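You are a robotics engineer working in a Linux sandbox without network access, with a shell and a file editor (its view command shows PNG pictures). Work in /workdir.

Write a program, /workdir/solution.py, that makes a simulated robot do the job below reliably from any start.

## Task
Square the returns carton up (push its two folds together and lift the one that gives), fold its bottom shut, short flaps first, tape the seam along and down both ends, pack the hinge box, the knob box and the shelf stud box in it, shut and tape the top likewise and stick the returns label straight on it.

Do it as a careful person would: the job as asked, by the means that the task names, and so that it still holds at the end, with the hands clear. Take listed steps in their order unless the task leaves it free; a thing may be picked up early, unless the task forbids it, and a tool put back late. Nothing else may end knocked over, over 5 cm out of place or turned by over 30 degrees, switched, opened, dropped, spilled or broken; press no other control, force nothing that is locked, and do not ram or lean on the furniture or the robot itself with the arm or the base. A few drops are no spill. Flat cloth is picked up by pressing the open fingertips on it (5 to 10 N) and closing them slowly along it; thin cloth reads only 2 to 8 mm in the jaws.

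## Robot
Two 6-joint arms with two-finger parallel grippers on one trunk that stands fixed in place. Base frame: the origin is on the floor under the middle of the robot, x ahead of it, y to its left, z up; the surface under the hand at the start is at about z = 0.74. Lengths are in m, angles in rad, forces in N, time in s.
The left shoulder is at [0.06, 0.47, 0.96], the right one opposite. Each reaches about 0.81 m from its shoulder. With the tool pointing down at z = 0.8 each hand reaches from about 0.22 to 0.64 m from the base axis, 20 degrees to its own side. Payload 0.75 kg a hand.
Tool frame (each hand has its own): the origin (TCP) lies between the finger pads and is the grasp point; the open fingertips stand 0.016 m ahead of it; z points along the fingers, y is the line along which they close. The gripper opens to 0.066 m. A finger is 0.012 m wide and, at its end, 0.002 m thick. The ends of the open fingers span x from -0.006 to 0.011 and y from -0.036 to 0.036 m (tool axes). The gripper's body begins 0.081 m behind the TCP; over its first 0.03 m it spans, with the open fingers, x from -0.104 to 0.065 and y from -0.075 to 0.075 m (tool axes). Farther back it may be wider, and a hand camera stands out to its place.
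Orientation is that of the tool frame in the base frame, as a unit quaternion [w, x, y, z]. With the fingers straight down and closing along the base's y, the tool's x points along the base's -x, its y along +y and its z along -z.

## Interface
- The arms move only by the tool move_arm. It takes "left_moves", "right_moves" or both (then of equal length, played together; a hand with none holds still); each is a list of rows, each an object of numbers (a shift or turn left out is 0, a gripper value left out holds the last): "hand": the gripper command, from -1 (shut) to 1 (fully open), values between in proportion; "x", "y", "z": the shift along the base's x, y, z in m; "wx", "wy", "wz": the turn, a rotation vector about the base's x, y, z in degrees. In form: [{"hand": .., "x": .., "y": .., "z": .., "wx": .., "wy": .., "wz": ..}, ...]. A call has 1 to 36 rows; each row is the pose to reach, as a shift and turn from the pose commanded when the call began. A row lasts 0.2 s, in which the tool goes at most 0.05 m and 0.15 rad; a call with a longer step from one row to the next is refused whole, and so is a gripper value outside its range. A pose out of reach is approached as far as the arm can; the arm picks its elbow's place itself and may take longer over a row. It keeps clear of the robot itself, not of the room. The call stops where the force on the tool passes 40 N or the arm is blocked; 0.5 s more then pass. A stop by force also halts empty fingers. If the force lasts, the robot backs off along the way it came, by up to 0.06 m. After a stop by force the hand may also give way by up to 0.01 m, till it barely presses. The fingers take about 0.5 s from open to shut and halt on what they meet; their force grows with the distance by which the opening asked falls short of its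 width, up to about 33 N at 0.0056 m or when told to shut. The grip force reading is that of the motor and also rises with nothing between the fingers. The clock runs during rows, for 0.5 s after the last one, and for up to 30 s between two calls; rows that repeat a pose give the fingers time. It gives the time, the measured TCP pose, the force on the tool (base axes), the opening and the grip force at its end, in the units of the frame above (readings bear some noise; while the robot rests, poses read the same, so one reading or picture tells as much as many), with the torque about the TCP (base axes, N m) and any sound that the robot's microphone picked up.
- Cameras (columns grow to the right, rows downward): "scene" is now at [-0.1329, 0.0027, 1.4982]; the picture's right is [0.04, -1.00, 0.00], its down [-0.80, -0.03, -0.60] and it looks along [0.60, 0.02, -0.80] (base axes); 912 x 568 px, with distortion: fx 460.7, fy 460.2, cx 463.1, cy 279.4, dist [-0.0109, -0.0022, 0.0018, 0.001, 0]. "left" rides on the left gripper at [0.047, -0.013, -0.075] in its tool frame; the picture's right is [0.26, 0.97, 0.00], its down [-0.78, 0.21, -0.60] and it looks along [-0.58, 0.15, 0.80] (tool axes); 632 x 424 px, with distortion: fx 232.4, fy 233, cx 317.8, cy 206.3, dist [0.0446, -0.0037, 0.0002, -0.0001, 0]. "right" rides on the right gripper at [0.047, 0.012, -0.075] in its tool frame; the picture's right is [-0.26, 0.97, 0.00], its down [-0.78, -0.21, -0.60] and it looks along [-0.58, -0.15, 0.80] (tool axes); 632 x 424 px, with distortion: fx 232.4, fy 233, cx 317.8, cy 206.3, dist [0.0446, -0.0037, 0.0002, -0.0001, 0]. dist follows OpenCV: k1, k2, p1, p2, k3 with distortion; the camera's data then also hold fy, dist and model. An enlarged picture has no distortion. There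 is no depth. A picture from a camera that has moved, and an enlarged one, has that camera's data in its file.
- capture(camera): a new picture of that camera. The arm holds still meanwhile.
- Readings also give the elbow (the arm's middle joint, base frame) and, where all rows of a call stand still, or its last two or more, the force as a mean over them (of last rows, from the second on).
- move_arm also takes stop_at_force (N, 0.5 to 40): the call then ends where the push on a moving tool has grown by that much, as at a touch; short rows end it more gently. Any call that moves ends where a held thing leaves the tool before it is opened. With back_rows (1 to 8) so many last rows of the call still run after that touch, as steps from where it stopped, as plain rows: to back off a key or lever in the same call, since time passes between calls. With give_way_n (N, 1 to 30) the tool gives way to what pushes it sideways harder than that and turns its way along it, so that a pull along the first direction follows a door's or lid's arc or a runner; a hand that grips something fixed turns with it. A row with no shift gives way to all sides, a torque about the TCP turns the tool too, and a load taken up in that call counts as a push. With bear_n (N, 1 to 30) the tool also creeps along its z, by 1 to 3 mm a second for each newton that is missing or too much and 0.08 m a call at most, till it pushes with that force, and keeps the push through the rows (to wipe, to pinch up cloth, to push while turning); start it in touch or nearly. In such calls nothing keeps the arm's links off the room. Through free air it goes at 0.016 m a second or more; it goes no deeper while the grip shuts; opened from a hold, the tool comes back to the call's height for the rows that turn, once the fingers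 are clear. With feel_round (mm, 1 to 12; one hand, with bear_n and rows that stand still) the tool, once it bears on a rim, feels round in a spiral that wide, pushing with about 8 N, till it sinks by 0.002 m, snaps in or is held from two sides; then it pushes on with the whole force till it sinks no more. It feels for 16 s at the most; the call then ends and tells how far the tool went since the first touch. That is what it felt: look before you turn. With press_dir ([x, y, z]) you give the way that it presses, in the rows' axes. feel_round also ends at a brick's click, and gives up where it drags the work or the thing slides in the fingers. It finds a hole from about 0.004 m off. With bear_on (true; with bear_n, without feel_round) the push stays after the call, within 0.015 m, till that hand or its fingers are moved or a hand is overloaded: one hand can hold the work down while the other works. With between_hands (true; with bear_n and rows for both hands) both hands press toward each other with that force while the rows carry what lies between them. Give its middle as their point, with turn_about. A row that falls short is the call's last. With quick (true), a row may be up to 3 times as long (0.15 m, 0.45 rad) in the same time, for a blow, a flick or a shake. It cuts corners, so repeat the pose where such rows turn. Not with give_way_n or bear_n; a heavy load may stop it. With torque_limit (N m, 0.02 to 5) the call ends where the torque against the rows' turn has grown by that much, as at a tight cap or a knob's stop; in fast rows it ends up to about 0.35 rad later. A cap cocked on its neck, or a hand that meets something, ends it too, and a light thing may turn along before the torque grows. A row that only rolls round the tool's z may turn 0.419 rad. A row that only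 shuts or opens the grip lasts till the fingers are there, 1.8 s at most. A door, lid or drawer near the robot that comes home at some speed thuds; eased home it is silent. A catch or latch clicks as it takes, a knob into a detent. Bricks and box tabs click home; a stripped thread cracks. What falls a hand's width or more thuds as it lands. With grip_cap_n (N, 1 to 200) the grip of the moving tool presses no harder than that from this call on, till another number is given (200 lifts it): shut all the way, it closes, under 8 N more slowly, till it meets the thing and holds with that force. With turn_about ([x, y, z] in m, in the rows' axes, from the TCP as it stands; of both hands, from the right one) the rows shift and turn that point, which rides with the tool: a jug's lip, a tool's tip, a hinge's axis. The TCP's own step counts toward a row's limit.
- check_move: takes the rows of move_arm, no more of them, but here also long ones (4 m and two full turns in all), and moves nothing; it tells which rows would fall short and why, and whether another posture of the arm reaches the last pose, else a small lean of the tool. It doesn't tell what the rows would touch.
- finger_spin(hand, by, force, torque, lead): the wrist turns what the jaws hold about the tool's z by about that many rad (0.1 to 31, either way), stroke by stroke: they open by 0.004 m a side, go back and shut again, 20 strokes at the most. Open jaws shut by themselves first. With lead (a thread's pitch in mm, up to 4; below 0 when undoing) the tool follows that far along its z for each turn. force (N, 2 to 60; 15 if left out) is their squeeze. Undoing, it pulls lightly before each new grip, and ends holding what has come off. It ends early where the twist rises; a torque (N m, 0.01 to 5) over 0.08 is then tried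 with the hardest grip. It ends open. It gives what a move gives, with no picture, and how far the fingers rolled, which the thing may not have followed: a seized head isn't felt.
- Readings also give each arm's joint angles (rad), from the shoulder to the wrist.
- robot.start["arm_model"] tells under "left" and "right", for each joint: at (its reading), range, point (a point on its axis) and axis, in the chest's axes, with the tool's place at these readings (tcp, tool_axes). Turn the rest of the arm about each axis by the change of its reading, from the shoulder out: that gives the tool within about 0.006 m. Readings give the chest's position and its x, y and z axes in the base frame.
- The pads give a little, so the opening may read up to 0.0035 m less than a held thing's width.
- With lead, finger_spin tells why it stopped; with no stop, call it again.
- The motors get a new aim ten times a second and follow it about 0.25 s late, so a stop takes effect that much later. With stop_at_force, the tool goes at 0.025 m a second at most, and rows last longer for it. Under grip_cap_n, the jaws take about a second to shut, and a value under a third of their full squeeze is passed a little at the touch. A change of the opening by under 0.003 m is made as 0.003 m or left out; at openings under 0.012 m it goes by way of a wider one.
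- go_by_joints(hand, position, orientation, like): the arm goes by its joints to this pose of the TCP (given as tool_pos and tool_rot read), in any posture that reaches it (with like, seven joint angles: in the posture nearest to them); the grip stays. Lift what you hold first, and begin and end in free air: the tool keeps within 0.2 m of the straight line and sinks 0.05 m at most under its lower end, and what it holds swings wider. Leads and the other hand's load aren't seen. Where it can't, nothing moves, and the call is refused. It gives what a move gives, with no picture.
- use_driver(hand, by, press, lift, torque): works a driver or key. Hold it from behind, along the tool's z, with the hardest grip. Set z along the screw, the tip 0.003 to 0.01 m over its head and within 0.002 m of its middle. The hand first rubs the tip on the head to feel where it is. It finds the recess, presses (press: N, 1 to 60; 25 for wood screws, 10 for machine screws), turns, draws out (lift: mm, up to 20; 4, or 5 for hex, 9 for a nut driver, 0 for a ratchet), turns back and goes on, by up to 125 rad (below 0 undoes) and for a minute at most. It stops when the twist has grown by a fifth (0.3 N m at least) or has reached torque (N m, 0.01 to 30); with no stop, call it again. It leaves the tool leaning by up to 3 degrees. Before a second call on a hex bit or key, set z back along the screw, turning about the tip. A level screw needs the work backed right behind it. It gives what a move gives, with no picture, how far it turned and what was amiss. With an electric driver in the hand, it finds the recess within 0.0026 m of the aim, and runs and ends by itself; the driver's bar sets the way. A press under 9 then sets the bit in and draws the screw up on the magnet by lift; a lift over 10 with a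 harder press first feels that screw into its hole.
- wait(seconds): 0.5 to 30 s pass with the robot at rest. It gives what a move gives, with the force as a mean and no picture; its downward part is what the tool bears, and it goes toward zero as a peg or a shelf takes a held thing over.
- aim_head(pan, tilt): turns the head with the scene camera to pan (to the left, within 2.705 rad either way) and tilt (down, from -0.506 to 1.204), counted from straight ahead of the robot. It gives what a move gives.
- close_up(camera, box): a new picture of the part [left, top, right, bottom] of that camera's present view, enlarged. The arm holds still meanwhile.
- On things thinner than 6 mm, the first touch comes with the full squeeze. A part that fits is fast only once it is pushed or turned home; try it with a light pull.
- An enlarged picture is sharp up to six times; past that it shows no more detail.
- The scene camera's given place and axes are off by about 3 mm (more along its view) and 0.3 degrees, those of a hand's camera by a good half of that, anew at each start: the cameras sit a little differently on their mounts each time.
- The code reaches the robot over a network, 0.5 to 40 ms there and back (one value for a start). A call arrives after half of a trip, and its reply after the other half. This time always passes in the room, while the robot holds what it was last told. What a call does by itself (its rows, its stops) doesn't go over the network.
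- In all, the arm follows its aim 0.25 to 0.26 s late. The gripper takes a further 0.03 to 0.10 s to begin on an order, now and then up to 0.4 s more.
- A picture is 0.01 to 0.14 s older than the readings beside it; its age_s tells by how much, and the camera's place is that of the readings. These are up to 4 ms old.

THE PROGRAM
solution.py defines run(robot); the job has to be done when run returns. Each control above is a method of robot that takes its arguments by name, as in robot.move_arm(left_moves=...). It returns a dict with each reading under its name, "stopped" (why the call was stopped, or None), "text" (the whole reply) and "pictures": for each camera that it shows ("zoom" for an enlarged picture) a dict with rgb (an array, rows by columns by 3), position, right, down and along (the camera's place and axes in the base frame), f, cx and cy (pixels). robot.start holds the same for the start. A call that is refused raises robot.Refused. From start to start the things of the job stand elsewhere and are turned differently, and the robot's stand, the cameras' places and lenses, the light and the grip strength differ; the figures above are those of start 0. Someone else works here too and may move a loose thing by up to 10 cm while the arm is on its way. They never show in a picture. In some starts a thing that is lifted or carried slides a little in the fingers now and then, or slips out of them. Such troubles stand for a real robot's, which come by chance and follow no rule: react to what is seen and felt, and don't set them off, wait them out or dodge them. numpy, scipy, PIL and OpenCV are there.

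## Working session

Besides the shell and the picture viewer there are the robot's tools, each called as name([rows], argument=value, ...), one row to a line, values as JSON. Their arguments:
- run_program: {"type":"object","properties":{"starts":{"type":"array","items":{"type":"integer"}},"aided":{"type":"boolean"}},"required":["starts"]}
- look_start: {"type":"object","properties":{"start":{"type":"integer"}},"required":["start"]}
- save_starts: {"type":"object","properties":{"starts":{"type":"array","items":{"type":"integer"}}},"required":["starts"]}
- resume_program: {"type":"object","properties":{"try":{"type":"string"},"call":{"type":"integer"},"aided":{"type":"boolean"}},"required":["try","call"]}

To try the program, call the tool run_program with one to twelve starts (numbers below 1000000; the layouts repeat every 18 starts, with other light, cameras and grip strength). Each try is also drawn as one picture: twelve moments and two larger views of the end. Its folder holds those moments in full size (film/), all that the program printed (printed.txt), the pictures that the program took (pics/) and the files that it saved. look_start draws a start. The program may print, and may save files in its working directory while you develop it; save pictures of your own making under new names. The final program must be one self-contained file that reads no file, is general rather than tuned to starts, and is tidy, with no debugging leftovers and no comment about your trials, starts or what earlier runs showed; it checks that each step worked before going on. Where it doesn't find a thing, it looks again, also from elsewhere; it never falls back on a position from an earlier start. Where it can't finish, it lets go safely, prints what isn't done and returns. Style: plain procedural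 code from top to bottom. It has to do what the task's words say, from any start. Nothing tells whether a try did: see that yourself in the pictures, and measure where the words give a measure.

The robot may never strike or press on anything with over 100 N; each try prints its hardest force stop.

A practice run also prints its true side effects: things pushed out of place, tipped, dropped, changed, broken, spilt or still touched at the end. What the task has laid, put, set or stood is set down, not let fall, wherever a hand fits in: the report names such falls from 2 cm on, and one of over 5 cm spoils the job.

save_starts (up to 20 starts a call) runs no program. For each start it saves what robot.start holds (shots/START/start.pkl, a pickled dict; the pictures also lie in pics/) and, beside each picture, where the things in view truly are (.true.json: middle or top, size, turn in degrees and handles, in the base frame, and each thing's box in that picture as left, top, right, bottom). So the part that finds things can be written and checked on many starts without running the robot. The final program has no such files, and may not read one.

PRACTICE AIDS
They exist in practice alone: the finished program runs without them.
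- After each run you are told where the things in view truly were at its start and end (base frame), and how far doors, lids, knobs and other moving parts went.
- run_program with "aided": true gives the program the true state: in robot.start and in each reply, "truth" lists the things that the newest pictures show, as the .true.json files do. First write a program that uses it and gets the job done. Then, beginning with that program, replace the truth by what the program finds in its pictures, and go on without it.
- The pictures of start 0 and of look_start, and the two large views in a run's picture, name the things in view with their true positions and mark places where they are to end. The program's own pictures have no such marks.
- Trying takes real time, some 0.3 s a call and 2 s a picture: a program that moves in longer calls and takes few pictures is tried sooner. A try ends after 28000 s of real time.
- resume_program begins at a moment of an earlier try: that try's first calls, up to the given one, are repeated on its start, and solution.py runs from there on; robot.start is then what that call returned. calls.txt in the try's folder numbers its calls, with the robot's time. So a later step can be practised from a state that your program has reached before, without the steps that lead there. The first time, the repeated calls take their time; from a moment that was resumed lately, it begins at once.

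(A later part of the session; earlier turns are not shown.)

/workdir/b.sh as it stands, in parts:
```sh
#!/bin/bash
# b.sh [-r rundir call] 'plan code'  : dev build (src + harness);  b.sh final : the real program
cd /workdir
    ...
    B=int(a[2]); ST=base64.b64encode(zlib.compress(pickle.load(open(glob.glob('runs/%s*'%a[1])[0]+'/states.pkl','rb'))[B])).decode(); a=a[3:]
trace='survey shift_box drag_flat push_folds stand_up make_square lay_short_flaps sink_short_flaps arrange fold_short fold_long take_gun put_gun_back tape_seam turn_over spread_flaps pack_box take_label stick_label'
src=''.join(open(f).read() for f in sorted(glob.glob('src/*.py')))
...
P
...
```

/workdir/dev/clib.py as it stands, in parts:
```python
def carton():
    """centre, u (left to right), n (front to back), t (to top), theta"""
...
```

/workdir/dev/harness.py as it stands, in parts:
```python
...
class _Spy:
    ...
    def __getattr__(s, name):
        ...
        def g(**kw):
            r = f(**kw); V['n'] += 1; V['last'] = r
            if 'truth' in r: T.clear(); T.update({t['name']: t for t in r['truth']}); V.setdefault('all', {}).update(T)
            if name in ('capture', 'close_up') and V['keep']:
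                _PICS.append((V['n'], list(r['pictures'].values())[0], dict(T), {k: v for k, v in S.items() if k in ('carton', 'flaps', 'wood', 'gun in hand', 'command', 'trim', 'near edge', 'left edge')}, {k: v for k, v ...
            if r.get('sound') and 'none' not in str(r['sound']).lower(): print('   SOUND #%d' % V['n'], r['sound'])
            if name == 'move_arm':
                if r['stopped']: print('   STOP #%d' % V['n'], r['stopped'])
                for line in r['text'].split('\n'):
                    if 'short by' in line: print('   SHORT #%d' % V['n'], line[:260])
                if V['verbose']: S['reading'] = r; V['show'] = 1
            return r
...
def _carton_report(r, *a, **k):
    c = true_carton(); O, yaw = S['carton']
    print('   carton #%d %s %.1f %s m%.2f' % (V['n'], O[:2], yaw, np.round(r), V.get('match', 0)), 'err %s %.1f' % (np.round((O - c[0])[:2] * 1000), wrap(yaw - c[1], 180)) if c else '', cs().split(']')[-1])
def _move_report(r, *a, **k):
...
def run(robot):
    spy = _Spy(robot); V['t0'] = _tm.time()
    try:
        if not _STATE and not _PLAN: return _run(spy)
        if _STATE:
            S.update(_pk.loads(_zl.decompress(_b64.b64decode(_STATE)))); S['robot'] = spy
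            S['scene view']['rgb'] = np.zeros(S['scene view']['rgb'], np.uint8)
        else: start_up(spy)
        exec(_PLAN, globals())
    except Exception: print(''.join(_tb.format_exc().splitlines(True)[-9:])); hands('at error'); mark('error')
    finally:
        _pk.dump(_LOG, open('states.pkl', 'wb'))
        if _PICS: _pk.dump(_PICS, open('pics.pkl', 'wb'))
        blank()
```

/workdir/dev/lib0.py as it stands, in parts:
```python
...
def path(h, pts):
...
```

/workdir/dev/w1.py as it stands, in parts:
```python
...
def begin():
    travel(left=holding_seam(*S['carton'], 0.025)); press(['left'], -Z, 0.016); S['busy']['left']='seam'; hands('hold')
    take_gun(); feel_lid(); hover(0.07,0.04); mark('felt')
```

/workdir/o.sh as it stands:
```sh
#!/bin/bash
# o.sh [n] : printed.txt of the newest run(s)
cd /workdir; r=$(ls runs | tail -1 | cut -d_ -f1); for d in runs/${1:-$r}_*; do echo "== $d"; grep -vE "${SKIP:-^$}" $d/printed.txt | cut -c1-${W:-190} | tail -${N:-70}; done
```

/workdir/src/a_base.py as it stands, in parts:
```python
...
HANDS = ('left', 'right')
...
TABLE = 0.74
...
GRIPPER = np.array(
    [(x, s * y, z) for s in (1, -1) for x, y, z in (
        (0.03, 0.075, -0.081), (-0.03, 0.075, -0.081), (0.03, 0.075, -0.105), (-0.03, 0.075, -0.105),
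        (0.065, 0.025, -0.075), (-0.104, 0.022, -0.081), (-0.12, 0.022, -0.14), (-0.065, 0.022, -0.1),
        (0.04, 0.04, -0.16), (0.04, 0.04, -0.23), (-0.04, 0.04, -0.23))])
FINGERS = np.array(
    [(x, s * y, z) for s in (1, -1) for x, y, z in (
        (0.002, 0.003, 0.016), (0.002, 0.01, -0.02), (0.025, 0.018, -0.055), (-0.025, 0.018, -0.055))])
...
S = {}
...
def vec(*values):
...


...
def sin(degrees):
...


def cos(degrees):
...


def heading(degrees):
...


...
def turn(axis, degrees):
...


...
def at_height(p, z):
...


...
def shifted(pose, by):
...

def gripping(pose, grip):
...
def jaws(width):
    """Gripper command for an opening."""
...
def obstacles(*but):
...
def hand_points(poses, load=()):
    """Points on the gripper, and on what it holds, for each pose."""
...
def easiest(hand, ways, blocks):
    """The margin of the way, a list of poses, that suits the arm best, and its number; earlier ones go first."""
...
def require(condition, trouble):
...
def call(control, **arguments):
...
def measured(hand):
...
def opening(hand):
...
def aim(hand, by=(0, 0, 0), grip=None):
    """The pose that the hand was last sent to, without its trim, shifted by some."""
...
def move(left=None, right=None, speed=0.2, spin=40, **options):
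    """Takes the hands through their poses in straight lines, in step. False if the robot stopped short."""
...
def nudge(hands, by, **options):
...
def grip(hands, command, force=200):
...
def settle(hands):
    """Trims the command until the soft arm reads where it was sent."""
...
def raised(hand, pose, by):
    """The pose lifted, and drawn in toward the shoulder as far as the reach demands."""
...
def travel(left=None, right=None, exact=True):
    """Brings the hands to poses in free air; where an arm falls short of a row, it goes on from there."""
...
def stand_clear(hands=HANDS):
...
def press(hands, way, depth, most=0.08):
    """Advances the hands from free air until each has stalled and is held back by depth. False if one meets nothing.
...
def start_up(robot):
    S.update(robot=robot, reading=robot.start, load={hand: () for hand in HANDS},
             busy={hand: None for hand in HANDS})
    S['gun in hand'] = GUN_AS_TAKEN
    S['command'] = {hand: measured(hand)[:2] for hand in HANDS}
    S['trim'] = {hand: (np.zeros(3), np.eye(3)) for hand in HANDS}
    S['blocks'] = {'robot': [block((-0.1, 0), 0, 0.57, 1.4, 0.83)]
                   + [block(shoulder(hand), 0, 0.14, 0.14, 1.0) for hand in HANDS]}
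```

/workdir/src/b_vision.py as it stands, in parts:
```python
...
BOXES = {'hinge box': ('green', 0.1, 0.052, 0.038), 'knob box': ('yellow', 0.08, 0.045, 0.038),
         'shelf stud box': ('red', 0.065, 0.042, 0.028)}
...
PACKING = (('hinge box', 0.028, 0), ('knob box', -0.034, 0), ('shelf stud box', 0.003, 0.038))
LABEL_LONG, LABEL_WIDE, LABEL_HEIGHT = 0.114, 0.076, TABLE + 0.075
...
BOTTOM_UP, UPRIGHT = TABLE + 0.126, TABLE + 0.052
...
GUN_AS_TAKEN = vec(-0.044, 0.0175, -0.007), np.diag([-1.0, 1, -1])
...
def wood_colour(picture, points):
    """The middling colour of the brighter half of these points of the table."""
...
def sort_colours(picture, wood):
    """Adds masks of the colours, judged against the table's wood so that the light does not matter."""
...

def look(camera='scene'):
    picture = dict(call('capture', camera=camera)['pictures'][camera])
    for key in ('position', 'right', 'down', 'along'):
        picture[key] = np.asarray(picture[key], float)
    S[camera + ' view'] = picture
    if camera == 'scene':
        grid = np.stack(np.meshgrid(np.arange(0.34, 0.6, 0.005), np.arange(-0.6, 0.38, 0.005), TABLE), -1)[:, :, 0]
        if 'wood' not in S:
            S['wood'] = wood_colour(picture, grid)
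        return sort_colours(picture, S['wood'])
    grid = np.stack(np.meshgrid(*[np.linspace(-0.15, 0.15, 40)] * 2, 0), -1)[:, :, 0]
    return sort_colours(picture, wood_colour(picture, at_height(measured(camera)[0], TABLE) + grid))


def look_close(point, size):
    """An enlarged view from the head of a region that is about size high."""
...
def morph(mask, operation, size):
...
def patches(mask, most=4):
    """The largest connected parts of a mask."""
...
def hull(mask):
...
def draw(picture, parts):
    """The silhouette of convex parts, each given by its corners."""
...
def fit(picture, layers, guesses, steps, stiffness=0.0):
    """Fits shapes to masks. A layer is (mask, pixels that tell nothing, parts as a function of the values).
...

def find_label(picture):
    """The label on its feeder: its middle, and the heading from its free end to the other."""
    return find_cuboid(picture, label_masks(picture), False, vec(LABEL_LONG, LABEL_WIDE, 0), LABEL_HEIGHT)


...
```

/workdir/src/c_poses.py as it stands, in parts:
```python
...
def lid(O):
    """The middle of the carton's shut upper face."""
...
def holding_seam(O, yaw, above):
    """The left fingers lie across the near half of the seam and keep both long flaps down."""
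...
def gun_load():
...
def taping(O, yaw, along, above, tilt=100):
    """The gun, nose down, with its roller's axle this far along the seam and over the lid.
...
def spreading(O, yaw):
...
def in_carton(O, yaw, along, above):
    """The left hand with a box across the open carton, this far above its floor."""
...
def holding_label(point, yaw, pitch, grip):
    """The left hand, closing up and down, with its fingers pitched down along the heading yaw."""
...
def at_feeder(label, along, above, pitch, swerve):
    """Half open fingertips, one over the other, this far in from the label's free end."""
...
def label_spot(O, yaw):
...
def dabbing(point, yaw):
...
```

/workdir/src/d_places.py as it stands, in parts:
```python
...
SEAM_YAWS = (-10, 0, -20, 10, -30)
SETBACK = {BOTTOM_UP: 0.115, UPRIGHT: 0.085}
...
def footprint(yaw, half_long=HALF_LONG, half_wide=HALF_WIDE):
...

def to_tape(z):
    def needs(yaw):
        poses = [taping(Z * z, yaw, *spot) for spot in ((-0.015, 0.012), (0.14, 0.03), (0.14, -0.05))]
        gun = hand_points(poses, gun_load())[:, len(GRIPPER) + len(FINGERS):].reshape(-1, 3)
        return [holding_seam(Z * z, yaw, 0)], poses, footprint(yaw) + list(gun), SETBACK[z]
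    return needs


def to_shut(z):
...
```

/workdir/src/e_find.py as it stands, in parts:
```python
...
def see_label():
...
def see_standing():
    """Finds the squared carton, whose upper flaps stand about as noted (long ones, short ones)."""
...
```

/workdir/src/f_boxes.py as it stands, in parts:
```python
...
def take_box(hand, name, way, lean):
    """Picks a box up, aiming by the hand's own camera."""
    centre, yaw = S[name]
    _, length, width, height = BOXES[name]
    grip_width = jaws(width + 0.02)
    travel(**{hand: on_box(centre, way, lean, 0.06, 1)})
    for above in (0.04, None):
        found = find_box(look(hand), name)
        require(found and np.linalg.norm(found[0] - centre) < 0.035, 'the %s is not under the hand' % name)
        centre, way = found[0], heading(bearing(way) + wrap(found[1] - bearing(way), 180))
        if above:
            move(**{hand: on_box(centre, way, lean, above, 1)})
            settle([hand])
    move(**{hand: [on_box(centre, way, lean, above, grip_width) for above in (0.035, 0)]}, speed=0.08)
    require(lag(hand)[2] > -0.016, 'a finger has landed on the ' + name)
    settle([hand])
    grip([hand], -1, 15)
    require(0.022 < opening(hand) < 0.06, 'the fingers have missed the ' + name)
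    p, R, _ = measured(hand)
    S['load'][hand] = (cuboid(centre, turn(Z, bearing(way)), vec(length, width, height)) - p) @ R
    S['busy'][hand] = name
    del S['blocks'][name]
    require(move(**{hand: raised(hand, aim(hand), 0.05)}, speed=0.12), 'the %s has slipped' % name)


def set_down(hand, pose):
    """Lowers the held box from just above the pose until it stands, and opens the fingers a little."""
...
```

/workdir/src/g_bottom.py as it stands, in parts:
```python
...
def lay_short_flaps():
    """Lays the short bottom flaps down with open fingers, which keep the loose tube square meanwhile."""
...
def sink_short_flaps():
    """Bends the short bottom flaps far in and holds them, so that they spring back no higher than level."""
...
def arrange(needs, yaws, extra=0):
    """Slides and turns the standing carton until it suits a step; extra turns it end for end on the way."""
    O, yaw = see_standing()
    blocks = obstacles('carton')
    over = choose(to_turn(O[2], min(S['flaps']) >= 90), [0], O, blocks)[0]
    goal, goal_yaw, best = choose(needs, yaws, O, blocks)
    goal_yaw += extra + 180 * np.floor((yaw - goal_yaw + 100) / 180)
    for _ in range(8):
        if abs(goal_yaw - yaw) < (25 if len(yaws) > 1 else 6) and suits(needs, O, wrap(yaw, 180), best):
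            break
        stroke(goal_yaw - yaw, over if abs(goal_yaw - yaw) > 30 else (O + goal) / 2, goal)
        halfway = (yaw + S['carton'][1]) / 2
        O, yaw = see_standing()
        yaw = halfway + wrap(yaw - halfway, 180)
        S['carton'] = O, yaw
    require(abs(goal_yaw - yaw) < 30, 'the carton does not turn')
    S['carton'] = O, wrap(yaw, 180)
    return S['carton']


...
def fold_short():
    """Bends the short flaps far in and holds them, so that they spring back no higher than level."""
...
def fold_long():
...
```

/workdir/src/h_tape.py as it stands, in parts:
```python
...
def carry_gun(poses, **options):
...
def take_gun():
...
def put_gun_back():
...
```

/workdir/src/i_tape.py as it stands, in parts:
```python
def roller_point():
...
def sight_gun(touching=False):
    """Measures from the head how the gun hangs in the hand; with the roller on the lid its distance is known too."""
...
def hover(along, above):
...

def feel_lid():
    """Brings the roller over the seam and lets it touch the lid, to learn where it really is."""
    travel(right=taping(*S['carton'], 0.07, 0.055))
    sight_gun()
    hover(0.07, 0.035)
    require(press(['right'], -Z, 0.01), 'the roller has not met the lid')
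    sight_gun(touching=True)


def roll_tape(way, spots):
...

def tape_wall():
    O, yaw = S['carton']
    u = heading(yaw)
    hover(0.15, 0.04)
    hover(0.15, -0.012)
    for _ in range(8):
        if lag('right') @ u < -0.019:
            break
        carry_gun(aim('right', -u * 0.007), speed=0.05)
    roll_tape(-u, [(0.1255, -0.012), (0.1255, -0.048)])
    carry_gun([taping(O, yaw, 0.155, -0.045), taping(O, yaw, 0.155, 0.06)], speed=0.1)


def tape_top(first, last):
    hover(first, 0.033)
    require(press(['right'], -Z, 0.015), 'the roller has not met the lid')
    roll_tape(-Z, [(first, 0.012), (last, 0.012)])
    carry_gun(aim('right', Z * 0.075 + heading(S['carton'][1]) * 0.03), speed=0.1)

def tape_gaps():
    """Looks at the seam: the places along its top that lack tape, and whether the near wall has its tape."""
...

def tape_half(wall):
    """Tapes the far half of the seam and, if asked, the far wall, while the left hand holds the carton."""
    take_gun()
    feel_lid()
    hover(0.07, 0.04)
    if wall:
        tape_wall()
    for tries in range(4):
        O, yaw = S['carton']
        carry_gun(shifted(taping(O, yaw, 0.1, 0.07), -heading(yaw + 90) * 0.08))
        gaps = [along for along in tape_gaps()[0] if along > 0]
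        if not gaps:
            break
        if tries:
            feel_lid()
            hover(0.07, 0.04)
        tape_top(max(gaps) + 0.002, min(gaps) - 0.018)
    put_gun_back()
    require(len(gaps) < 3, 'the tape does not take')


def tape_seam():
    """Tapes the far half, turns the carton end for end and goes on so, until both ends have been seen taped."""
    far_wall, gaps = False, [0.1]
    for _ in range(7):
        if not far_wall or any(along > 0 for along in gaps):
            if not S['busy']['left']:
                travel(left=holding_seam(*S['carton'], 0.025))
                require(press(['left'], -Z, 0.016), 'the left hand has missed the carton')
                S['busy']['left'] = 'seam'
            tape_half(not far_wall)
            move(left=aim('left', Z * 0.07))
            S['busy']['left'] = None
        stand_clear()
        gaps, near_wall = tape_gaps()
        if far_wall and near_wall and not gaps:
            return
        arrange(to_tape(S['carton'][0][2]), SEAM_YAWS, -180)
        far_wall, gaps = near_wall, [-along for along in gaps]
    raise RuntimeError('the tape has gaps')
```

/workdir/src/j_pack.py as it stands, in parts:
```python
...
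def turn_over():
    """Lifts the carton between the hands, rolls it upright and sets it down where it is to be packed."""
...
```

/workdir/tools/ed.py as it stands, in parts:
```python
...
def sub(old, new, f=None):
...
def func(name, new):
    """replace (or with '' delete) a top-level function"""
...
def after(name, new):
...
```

```bash
cd /workdir && for r in 093 094 095; do N=40 ./o.sh $r; done
```

```text
== runs/093_start0
wall 21 105 0.05 False
   hover #435 [144  -1   1] lag[ 0  6 22] F[-6 -4 -4] M-0.01 o21.8 TRUE [139.  -5.  -2.] t106 sw-1 C[5. 2.] 0
   in #438 [125  -4  -4] lag[-10  11  38] F[10  3 -5] M-0.40 o21.8 TRUE [125.  -6. -11.] t104 sw-0 C[5. 2.] 0
   in #439 [118  -4   0] lag[-14  13  36] F[11  3 -4] M-0.50 o22.4 TRUE [125.  -6. -10.] t102 sw-0 C[5. 2.] 0
   in #440 [109  -3   2] lag[-14  14  34] F[10  4 -5] M-0.54 o23.0 TRUE [125.  -5. -11.] t99 sw-0 C[5. 2.] 0
   in #441 [99 -1  1] lag[-15  14  34] F[11  3 -4] M-0.55 o23.8 TRUE [125.  -3. -16.] t96 sw-0 C[5. 2.] 0
   in #442 [92 -1  1] lag[-17  15  33] F[10  3 -5] M-0.56 o24.6 TRUE [126.  -2. -18.] t93 sw-0 C[5. 2.] 0
   down #444 [ 90   0 -15] lag[-15  15  21] F[ 6  1 -2] M-0.62 o24.6 TRUE [126.   0. -32.] t91 sw1 C[5. 2.] 0
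   down #446 [ 90   0 -38] lag[-15  15  16] F[ 4  0 -1] M-0.65 o24.6 TRUE [125.   2. -55.] t91 sw1 C[5. 2.] 0
  orange 0.0
   carton #451 [ 0.38  -0.057] -6.6 [] m0.97 err [ 0. -2.] -0.6  th87.4 bb=90 fb=90 lb=93 rb=92 
wall 21 105 0.03 True
   hover #468 [144   0   1] lag[ 0  7 23] F[-7 -4 -4] M0.01 o21.8 TRUE [146.  22. -10.] t104 sw6 C[-0. -0.] 1
   in #469 [107  -3  -8] lag[-13  15  36] F[10  4 -5] M-0.46 o22.8 TRUE [124.  24. -24.] t99 sw7 C[-0. -0.] 1
   down #471 [108   1 -17] lag[-13  13  17] F[ 3  0 -2] M-0.39 o22.8 TRUE [126.  28. -32.] t98 sw7 C[-0. -0.] 1
   down #473 [106   0 -40] lag[-12  13  16] F[ 3  0 -3] M-0.43 o23.0 TRUE [127.  26. -56.] t97 sw7 C[-1. -0.] 1
  orange 0.0153125
   carton #478 [ 0.38  -0.057] -6.5 [] m0.97 err [ 0. -2.] -0.5  th87.4 bb=90 fb=90 lb=93 rb=92 
wall 27 100 0.03 False
   hover #493 [145   1   3] lag[ 4  2 16] F[ 0  0 -3] M0.10 o21.6 TRUE [146.  27.  -9.] t100 sw7 C[-1. -1.] 1
   in #496 [124  -4  -4] lag[-5 10 37] F[ 9  3 -4] M-0.28 o21.6 TRUE [127.  22. -17.] t100 sw6 C[-1. -1.] 1
   in #497 [122  -6  -1] lag[-13  14  36] F[10  3 -5] M-0.46 o21.8 TRUE [127.  19. -14.] t99 sw6 C[-1. -1.] 1
   in #498 [116  -5   1] lag[-17  17  35] F[10  2 -4] M-0.62 o22.0 TRUE [126.  23. -13.] t97 sw6 C[-1. -1.] 1
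   down #500 [116   0 -10] lag[-17  15  17] F[ 5  0 -1] M-0.60 o22.0 TRUE [126.  27. -23.] t95 sw7 C[-1. -1.] 1
   down #502 [115   0 -37] lag[-16  15  17] F[ 4  0 -2] M-0.50 o22.2 TRUE [127.  27. -49.] t95 sw7 C[-1. -1.] 1
  orange 0.0
   carton #507 [ 0.38  -0.057] -6.6 [] m0.97 err [ 0. -3.] -0.6  th87.4 bb=90 fb=90 lb=93 rb=92 
wall 200 100 0.03 False
   hover #523 [144   0  -2] lag[ 5  3 26] F[-2  0 -4] M0.03 o21.6 TRUE [144.  25. -14.] t100 sw7 C[-0.  1.] 1
   in #526 [124  -4  -2] lag[-5  9 37] F[ 8  4 -5] M-0.33 o21.6 TRUE [125.  23. -14.] t100 sw6 C[-0. -0.] 1
   in #527 [122  -6  -1] lag[-13  13  37] F[10  3 -5] M-0.52 o21.6 TRUE [126.  19. -14.] t99 sw6 C[-0. -0.] 1
   in #528 [119  -6   0] lag[-20  17  37] F[11  3 -4] M-0.70 o21.8 TRUE [125.  21. -13.] t98 sw7 C[-0. -0.] 1
   down #530 [118  -1 -11] lag[-19  17  20] F[ 5 -1 -3] M-0.64 o21.8 TRUE [126.  25. -24.] t96 sw7 C[-1. -1.] 1
   down #532 [117   0 -36] lag[-19  16  16] F[ 5  0 -2] M-0.70 o21.8 TRUE [127.  26. -49.] t95 sw7 C[-1. -1.] 1
  orange 0.058828127
   carton #538 [ 0.38  -0.058] -6.6 [] m0.97 err [-0. -2.] -0.6  th87.4 bb=90 fb=90 lb=93 rb=92 
== runs/094_start0
wall 15 105 0.055 0.0 -0.03
   in #441 [74  1  7] lag[ 1  4 20] F[6 3 0] M0.27 o21.8 TRUE [67. -6. 10.] t105 sw1 C[5. 3.] 0
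   end #445 [ 62   0 -27] lag[2 3 2] F[2 1 5] M0.84 o26.8 TRUE [  9. -15.   9.] t121 sw0 C[5. 3.] 0
   SHORT #448 left hand out of reach, approached as far as the arm can: row 6 (row 6: the arm is stretched; short by 0.011 m and 0.017 rad)
Traceback (most recent call last):
  File "solution.py", line 1912, in run
    exec(_PLAN, globals())
    ~~~~^^^^^^^^^^^^^^^^^^
  File "<string>", line 27, in <module>
  File "<string>", line 21, in wall
  File "solution.py", line 383, in travel
    raise RuntimeError('an arm was stopped on its way')
RuntimeError: an arm was stopped on its way
   at error #449 l[ 0.539 -0.004  0.958] lag[ 1 -1 14] F[-4  3 -1] o66 r[ 0.497 -0.167  1.206] lag[ 1  1 26] F[ 6  1 -3] o22
MARK 449 error t=598 real=36 O[ 0.38  -0.055  0.866] y174.0 t[-0. -0. -1.] th87.4 bb=90 fb=90 lb=93 rb=92 
== runs/095_start0
wall 15 105 0.055 -0.012 -0.035
   in #441 [ 86  -2 -10] lag[-13  14  32] F[ 8  3 -5] M-0.47 o25.0 TRUE [124.  -2. -24.] t90 sw3 C[2. 6.] 1
   end #444 [ 79   0 -32] lag[-16  14  17] F[ 5  0 -2] M-0.54 o25.6 TRUE [127.   3. -44.] t87 sw5 C[1. 7.] 1
    ~~~~^^^^^^^^^^^^^^^^^^
  File "<string>", line 27, in <module>
  File "<string>", line 22, in wall
  File "solution.py", line 556, in look
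    return sort_colours(picture, wood_colour(picture, at_height(measured(camera)[0], TABLE) + grid))
                                 ~~~~~~~~~~~^^^^^^^^^^^^^^^^^^^^^^^^^^^^^^^^^^^^^^^^^^^^^^^^^^^^^^^
  File "solution.py", line 528, in wood_colour
    raise RuntimeError('the table is not in view')
RuntimeError: the table is not in view
   at error #448 l[0.578 0.037 0.958] lag[-1  3  3] F[-7  4  0] o66 r[ 0.496 -0.165  1.198] lag[ 0  3 26] F[ 5  2 -3] o22
MARK 448 error t=597 real=30 O[ 0.377 -0.051  0.866] y176.0 t[-0. -0. -1.] th87.4 bb=90 fb=90 lb=93 rb=92 
```

```bash
cd /workdir && cat dev/e37.py | head -60; echo ------; cat dev/e40.py | head -70; echo -----; cat dev/e42.py | head -70; cat dev/pl5.py
```

```text
def run(robot):
    init(robot); look_truth(); O,u,n=upright(); top=O[2]+0.055; C=A(O[0],O[1],top); E=A(0.011,0,0.016); d=-n
    move(left=[tip(C-d*0.025+Z*0.002,ori(d,58),1,E),tip(C+d*0.014-u*0.045+Z*0.006,ori(d,58),0,E),tip(C+d*0.014-u*0.045-Z*0.014,ori(d,58),0,E)],v=0.05); cs('press')
    move(right=rel('right',A(0,-0.05,0.06))); cs('alone'); zoom(C,0.25,pic=snap())
    move(right=(A(0.3,-0.35,1.05),DOWN,1)); zoom(A(0.53,0.2,0.81),0.2,pic=snap())
    for t in S['cap'].get('truth',[]):
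        if 'label' in t['name']: print(t)
------
def run(robot):
    init(robot); look_truth()
    b=truth('returns label'); d=hd(b['yaw']+90); E=A(*b['centre'])-d*0.057; R=pinch_rot(d,25,1)
    move(left=[(E-d*0.06+Z*0.16,ori(d,30),0.4),(E-d*0.06+Z*0.09,R)]); reach(left=tip(E-d*0.02+Z*0.006,R,0.4)); lb('pre'); snap('left'); zoom(E,0.15,pic=snap())
    move(left=rel('left',d*0.036-Z*0.008),v=0.05); lb('in'); snap('left'); zoom(E,0.15,pic=snap())
    move(left=[(None,None,-1)]*4,grip_cap_n=200); lb('shut'); snap('left'); zoom(E,0.15,pic=snap())
    move(left=rel('left',-d*0.02+Z*0.03),v=0.04); lb('lift')
    move(left=rel('left',-d*0.03+Z*0.07),v=0.06); lb('lift'); snap('left'); zoom(E+Z*0.08,0.2,pic=snap())
-----
def run(robot):
    init(robot); look_truth(); O,u,n=upright(); top=O[2]+0.055; C=A(O[0],O[1],top)+n*0.03
    R=pinch_rot(u,20,1); P=C-u*0.055; Rr=ori(n,30); E=A(0.011,0,0.016)
    move(left=[(A(0.40,0.15,0.95),R),(P+Z*0.085,R)],right=[(A(0.45,-0.3,0.98),ori(hd(50),20)),tip(C+u*0.04-n*0.12+Z*0.08,Rr,-1,E)],v=0.15); look_truth(); lb('over'); b=truth('returns label')
    e=(C-u*0.006-A(*b['centre']))*A(1,1,0); R=rot(Z,np.degrees(np.arctan2(u[1],u[0]))-90-b['yaw'])@R
    move(left=(S['cmd']['left'][0]+e,R)); move(left=rel('left',-Z*0.074),v=0.05); lb('down')
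    reach(right=[tip(C+u*0.04+Z*0.05,Rr,-1,E),tip(C+u*0.04+Z*0.025,Rr,-1,E)]); move(right=rel('right',-Z*0.04),v=0.05); lb('press'); brief()
    move(left=[(None,None,-0.6)]*3); lb('open'); zoom(C,0.2,pic=snap())
    for k in range(3): move(left=(S['cmd']['left'][0]-u*0.014+Z*0.003,rot(n,5)@S['cmd']['left'][1]),v=0.04); lb('back')
    zoom(C,0.2,pic=snap())
    move(left=rel('left',Z*0.06),v=0.06); lb('up'); move(left=rel('left',n*0.2)); move(right=rel('right',Z*0.04)); lb('free'); zoom(C,0.2,pic=snap())
    for s in (0.02,0,-0.02,-0.043):
        reach(right=tip(C+u*s+Z*0.025,Rr,-1,E),n=1); move(right=rel('right',-Z*0.04),v=0.06); move(right=rel('right',Z*0.04)); lb('dab')
    move(right=rel('right',Z*0.04-n*0.1)); zoom(C,0.2,pic=snap()); cs()
exec(open('/workdir/dev/pl3.py').read().split("if __name__")[0])
for k in range(18):
    l=L[k]; scene(l); s='%2d %s %.0f '%(k,l['label'][0][:2],l['label'][1])
    for pitch,sw in ((25,0),(35,0),(25,-20),(25,20),(45,0)):
        way=[at_feeder(l['label'],a,z,pitch,sw) for a,z in ((-0.02,0.006),(0.016,-0.002),(-0.03,0.1))]
        s+=' %d/%d:%3.0f'%(pitch,sw,ease('left',way,obstacles('feeder'))[0]*1000)
    print(s)
```

```bash
cd /workdir && PYTHONPATH=tools python3 - <<'P'
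from ed import *
func('tape_wall','''def tape_wall():
    """Presses the roller on the far wall just under its edge, as hard as the grip can bear, and rolls it down."""
    O, yaw = S['carton']
    u, n = heading(yaw), heading(yaw + 90)
    carry_gun(taping(O, yaw, 0.1, 0.05), speed=0.1)
    sight_gun()
    carry_gun([taping(O, yaw, 0.145, above, 105) for above in (0.04, -0.002)], speed=0.1)
    settle(['right'])
    for down, push, steps in ((0.012, 0.012, 6), (0.036, 0.003, 8)):
        for _ in range(steps):
            miss = lid(O) - Z * down - roller_point()
            hard = S['reading']['right_ft_torque'] @ n < -0.7
            if hard if down < 0.02 else miss[2] > -0.004:
                break
            carry_gun(aim('right', -u * push * (not hard) + n * 0.6 * (miss @ n) + Z * np.clip(0.7 * miss[2], -0.012, 0.004)),
                      speed=0.05)
    carry_gun([taping(O, yaw, *spot) for spot in ((0.15, -0.036, 105), (0.15, 0.06, 95), (0.08, 0.08, 95))], speed=0.1)
''')
func('tape_half','''def tape_half(gaps, wall):
    """Tapes the gaps in the far half of the seam and, if asked, the far wall, while the left hand holds the carton."""
    take_gun()
    for _ in range(3):
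        if gaps:
            feel_lid()
            tape_top(max(gaps) + 0.002, min(gaps) - 0.018)
            O, yaw = S['carton']
            carry_gun(shifted(taping(O, yaw, 0.1, 0.07), -heading(yaw + 90) * 0.08))
            gaps = [along for along in tape_gaps()[0] if along > 0]
    if wall:
        if S['gun in hand'] is GUN_AS_TAKEN:
            feel_lid()
        tape_wall()
    put_gun_back()
    require(len(gaps) < 3, 'the tape does not take')
''')
func('feel_lid','''def feel_lid():
    """Brings the roller over the seam and lets it touch the lid, to learn where it really is."""
    travel(right=taping(*S['carton'], 0.07, 0.055))
    sight_gun()
    hover(0.07, 0.035)
    require(press(['right'], -Z, 0.01), 'the roller has not met the lid')
    sight_gun(touching=True)
    hover(0.07, 0.04)
''')
func('tape_seam','''def tape_seam():
    """Tapes the far half, turns the carton end for end and goes on so, until both ends have been seen taped."""
    far_wall, gaps = False, [0.011, 0.099]
    for _ in range(8):
        if gaps or not far_wall:
            if not S['busy']['left']:
                travel(left=holding_seam(*S['carton'], 0.025))
                require(press(['left'], -Z, 0.018), 'the left hand has missed the carton')
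                S['busy']['left'] = 'seam'
            persist(tape_half, gaps, not far_wall, hands=['right'])
            let_go(['left'])
        stand_clear()
        gaps, near_wall = tape_gaps()
        if far_wall and near_wall and not gaps:
            return
        arrange(to_tape(S['carton'][0][2]), SEAM_YAWS, -180)
        far_wall, gaps = near_wall, [-along for along in gaps if along < 0]
    raise RuntimeError('the tape has gaps')
''')
func('to_tape','''def to_tape(z):
    def needs(yaw):
        poses = [taping(Z * z, yaw, *spot) for spot in ((-0.015, 0.012), (0.145, 0.06, 105), (0.145, -0.045, 105))]
        gun = hand_points(poses, gun_load())[:, len(GRIPPER) + len(FINGERS):].reshape(-1, 3)
        return [holding_seam(Z * z, yaw, 0)], poses, footprint(yaw) + list(gun), SETBACK[z]
    return needs
''')
func('persist','')
func('let_go','')
sub('''def look(camera='scene'):
    picture = dict(call('capture', camera=camera)['pictures'][camera])
    for key in ('position', 'right', 'down', 'along'):
        picture[key] = np.asarray(picture[key], float)
    S[camera + ' view'] = picture
    if camera == 'scene':
        grid = np.stack(np.meshgrid(np.arange(0.34, 0.6, 0.005), np.arange(-0.6, 0.38, 0.005), TABLE), -1)[:, :, 0]
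        if 'wood' not in S:
            S['wood'] = wood_colour(picture, grid)
        return sort_colours(picture, S['wood'])
    grid = np.stack(np.meshgrid(*[np.linspace(-0.15, 0.15, 40)] * 2, 0), -1)[:, :, 0]
    return sort_colours(picture, wood_colour(picture, at_height(measured(camera)[0], TABLE) + grid))
''','''def look(camera='scene'):
    """A picture with its colours sorted. A camera's first one has to show the table, to learn the wood's colour."""
    picture = dict(call('capture', camera=camera)['pictures'][camera])
    for key in ('position', 'right', 'down', 'along'):
        picture[key] = np.asarray(picture[key], float)
    S[camera + ' view'] = picture
    if camera + ' wood' not in S:
        middle, half = (vec(0.47, -0.11, 0), (0.13, 0.49)) if camera == 'scene' else (measured(camera)[0], (0.15, 0.15))
        grid = np.stack(np.meshgrid(*[np.arange(-h, h, 0.005) for h in half], 0), -1)[:, :, 0]
        S[camera + ' wood'] = wood_colour(picture, at_height(middle, TABLE) + grid)
    return sort_colours(picture, S[camera + ' wood'])
''')
sub("return sort_colours(picture, S['wood'])","return sort_colours(picture, S['scene wood'])")
P
cat > src/k_label.py <<'P'


# --------------------------------------------------------------- the label

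def take_label(deeper):
    """Pinches the label's free end and peels it off its feeder; gives the hand's heading against the label's."""
    label = see_label()
    options = [(pitch, swerve) for swerve in (0, -20, 20) for pitch in (25, 35, 45)]
    ways = [[at_feeder(label, along + deeper, above, *option) for along, above in (
        (-0.025, 0.008), (0.016, -0.002), (-0.004, 0.028), (-0.034, 0.1))] for option in options]
    best = easiest('left', ways, obstacles('feeder'))[1]
    way = ways[best]
    travel(left=way[0])
    move(left=way[1], speed=0.05)
    settle(['left'])
    grip(['left'], -1)
    require(opening('left') < 0.004, 'the fingers have caught the feeder')
    S['busy']['left'], S['load']['left'] = 'label', [vec(x, 0, z) for x in (-0.04, 0.04) for z in (0.02, 0.1)]
    move(left=[gripping(pose, -1) for pose in way[2:]], speed=0.05)
    return options[best][1]


def stick_label(swerve):
    """Holds the label over the lid, aligns it by sight, sticks its far end down, lets go and smooths it on."""
    O, yaw = S['carton']
    u, n, spot = heading(yaw), heading(yaw + 90), label_spot(O, yaw)
    travel(left=holding_label(spot - u * 0.055 + Z * 0.085, yaw + swerve, 20, -1))
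    for _ in range(2):
        p, R, _ = aim('left')
        found = find_held_label(look_close(measured('left')[0] + u * 0.05, 0.24), measured('left')[0], yaw)
        require(found, 'the label is not in the hand')
        end, aslant = found[0], turn(Z, yaw - found[1])
        move(left=(at_height(spot - u * LABEL_LONG / 2, end[2]) + aslant @ (p - end), aslant @ R, None), speed=0.08)
    nudge(['left'], -Z * 0.074, speed=0.05)
    travel(right=dabbing(spot + u * 0.04 + Z * 0.03, yaw))
    require(press(['right'], -Z, 0.012), 'the fingertip has missed the label')
    grip(['left'], -0.6)
    p, R, _ = aim('left')
    move(left=[(p + (Z * 0.003 - u * 0.014) * k, turn(n, 5 * k) @ R, None) for k in (1, 2, 3)], speed=0.04)
    S['busy']['left'], S['load']['left'] = None, ()
    nudge(['left'], Z * 0.06, speed=0.06)
    stand_clear(['left'])
    for along in (0.02, 0, -0.02, -0.043):
        nudge(['right'], Z * 0.035)
        move(right=dabbing(spot + u * along + Z * 0.022, yaw))
        press(['right'], -Z, 0.012)
    nudge(['right'], Z * 0.06)
    stand_clear(['right'])
P
cat > src/z_run.py <<'P'


# ------------------------------------------------------------------ the job

def let_go(hands=HANDS):
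    """Lays down what the hands still hold, opens them and brings them to rest."""
    for hand in hands:
        held = S['busy'][hand]
        try:
            if held == 'tape gun' and opening(hand) > 0.01:
                put_gun_back()
            elif held in BOXES and opening(hand) > 0.022:
                travel(**{hand: shifted(S['taken at'], Z * 0.05)}, exact=False)
                set_down(hand, S['taken at'])
        except RuntimeError:
            press([hand], -Z, 0.006, 0.3)
        S['busy'][hand], S['load'][hand] = None, ()
        grip([hand], max(jaws(opening(hand) + 0.02), 0))
        move(**{hand: raised(hand, aim(hand), 0.06)})
    stand_clear(hands)


def persist(action, *arguments, hands=HANDS):
    """Runs an action that starts from what it sees; after trouble, lets go and runs it anew, three times in all."""
    for _ in range(2):
        try:
            return action(*arguments)
        except RuntimeError as trouble:
            print('Trying again, because', trouble)
            let_go(hands)
    return action(*arguments)


def square_up():
    persist(push_folds)
    persist(stand_up)
    persist(make_square)


def shut_bottom():
    if S['flaps'][1] < 70:
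        lay_short_flaps()
    else:
        arrange(to_fold_short, [-90])
    sink_short_flaps()
    arrange(to_shut(BOTTOM_UP), SEAM_YAWS)
    fold_long()


def pack():
    turn_over()
    persist(spread_flaps)
    for name, along, above in PACKING:
        persist(pack_box, name, along, above)


def shut_top():
    fold_short()
    fold_long()


def label():
    arrange(to_label, SEAM_YAWS)
    stick_label(take_label(0))


def run(robot):
    start_up(robot)
    steps = [('finding the things', lambda: persist(survey)), ('clearing the table', clear_boxes),
             ('squaring the carton up', square_up), ('folding its bottom shut', lambda: persist(shut_bottom)),
             ('taping its bottom', tape_seam), ('packing the boxes', pack),
             ('folding its top shut', lambda: persist(shut_top)), ('taping its top', tape_seam), ('labelling it', label)]
    try:
        while steps:
            steps[0][1]()
            del steps[0]
        print('The carton is packed, taped and labelled.')
    except RuntimeError as trouble:
        print('Stopped, because %s. Not done: %s.' % (trouble, ', '.join(what for what, _ in steps)))
        try:
            let_go()
        except RuntimeError as trouble:
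            print('The hands are not at rest, because', trouble)
P
PYTHONPATH=tools python3 - <<'P'
from ed import *
sub("""    S['busy'][hand] = name
    del S['blocks'][name]""","""    S['busy'][hand], S['taken at'] = name, aim(hand)
    del S['blocks'][name]""")
sub("S['gun in hand'] = GUN_AS_TAKEN\n    S['command']","S['gun in hand'], S['flaps'] = GUN_AS_TAKEN, (0, 0)\n    S['command']")
after('find_label','''def find_held_label(picture, pinch, yaw):
    """The label that sticks out from the fingers at pinch: the middle of its pinched end, and its heading."""
    def parts(x, y, yaw, droop):
        along = heading(yaw) * cos(droop) - Z * sin(droop)
        return [[vec(x, y, pinch[2]) + along * a * LABEL_LONG + heading(yaw + 90) * b * LABEL_WIDE
                 for a in (0, 1) for b in (-0.5, 0.5)]]

    near = draw(picture, parts(*pinch[:2], yaw, 25)) > 0
    paper = [mask for mask in patches(morph(picture['white'], cv2.MORPH_OPEN, 3), 8) if near[mask].mean() > 0.3]
    if paper:
        values, match = fit(picture, [(hull(np.any(paper, axis=0)), picture['dark'], parts)],
                            [(*pinch[:2], yaw, 25)], (0.006, 0.006, 5, 8), vec(0.001, 0, 0, 0.001))
        return match > 0.7 and (vec(*values[:2], pinch[2]), values[2])
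''')
sub("""    O, yaw = S['carton']
    spreads = spreading(O, yaw)""","""    O, yaw = see_standing()
    spreads = spreading(O, yaw)""")
sub("""    O, yaw = S['carton']
    travel(left=in_carton(O, yaw, 0, 0.125))""","""    O, yaw = see_standing()
    travel(left=in_carton(O, yaw, 0, 0.125))""")
P
sed -i "s/            S\['scene view'\]\['rgb'\] = np.zeros/            if 'wood' in S: S['scene wood'] = S.pop('wood')\n&/; s/'carton', 'flaps', 'wood',/'carton', 'flaps', 'scene wood', 'left wood', 'right wood',/" dev/harness.py
python3 - <<'P'
import sys; sys.path.insert(0,'dev')
print(open('dev/pl3.py').read())
P
./b.sh -r 092 482 'V["keep"]=1
V["verbose"]=0
turn_over(); peek(); spread_flaps()
for name, along, above in PACKING: pack_box(name, along, above); look("left"); peek()
fold_short(); peek(); fold_long(); peek()'
```

```text
import pickle,time,sys
exec(''.join(open('/workdir/src/'+f).read() for f in ('a_base.py','b_vision.py','c_poses.py','d_places.py'))+open('dev/why.py').read())
np.set_printoptions(precision=3,suppress=True,linewidth=190)
ROBOT=[block((-0.1, 0), 0, 0.57, 1.4, 0.83)] + [block(shoulder(hand), 0, 0.14, 0.14, 1.0) for hand in HANDS]
L=pickle.load(open('dev/layouts.pkl','rb'))
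def scene(l):
    c,a=l['label']; B={'robot':ROBOT,'leaflet':l['leaflet'],'feeder':[block(c+heading(a)*0.026,a,0.12,0.118,0.815),block(c,a,0.114,0.076,0.815)]}
    o,R=lying_gun(*l['gun']); y=l['gun'][2]
    B['gun']=[block(o+R@ROLL,y,0.1,0.1,0.8),block(o+R@vec(-0.09,-0.0175,0),y,0.13,0.024,0.79),block(o+R@vec(0.11,-0.035,0),y,0.09,0.06,0.8)]
    S['near edge']=l['near']; S['left edge']=l['left']; S['blocks']=B
if __name__=='__main__':
  for k in map(int,sys.argv[1:]) if sys.argv[1:] else range(18):
    l=L[k]; scene(l); here=vec(*l['flat'][:2],0); s='%2d'%k; t0=time.time()
    for n,needs,yaws in (('sq',to_square,(-90,-80,-100)),('st',to_stand,[-90]),('sh',to_fold_short,[-90]),('tO',to_turn(BOTTOM_UP,False),[0]),('B',to_shut(BOTTOM_UP),SEAM_YAWS),('tB',to_turn(BOTTOM_UP,True),[0]),('P',to_pack,SEAM_YAWS),('tU',to_turn(UPRIGHT,True),[0]),('T',to_tape(UPRIGHT),SEAM_YAWS),('L',to_label,SEAM_YAWS)):
        here,yaw,m=choose(needs,yaws,here,obstacles()); s+=' %s %2.0f,%3.0f,%d:%2.0f'%(n,here[0]*100,here[1]*100,yaw,m*1000)
    print(s,'%.1fs'%(time.time()-t0))

built
```

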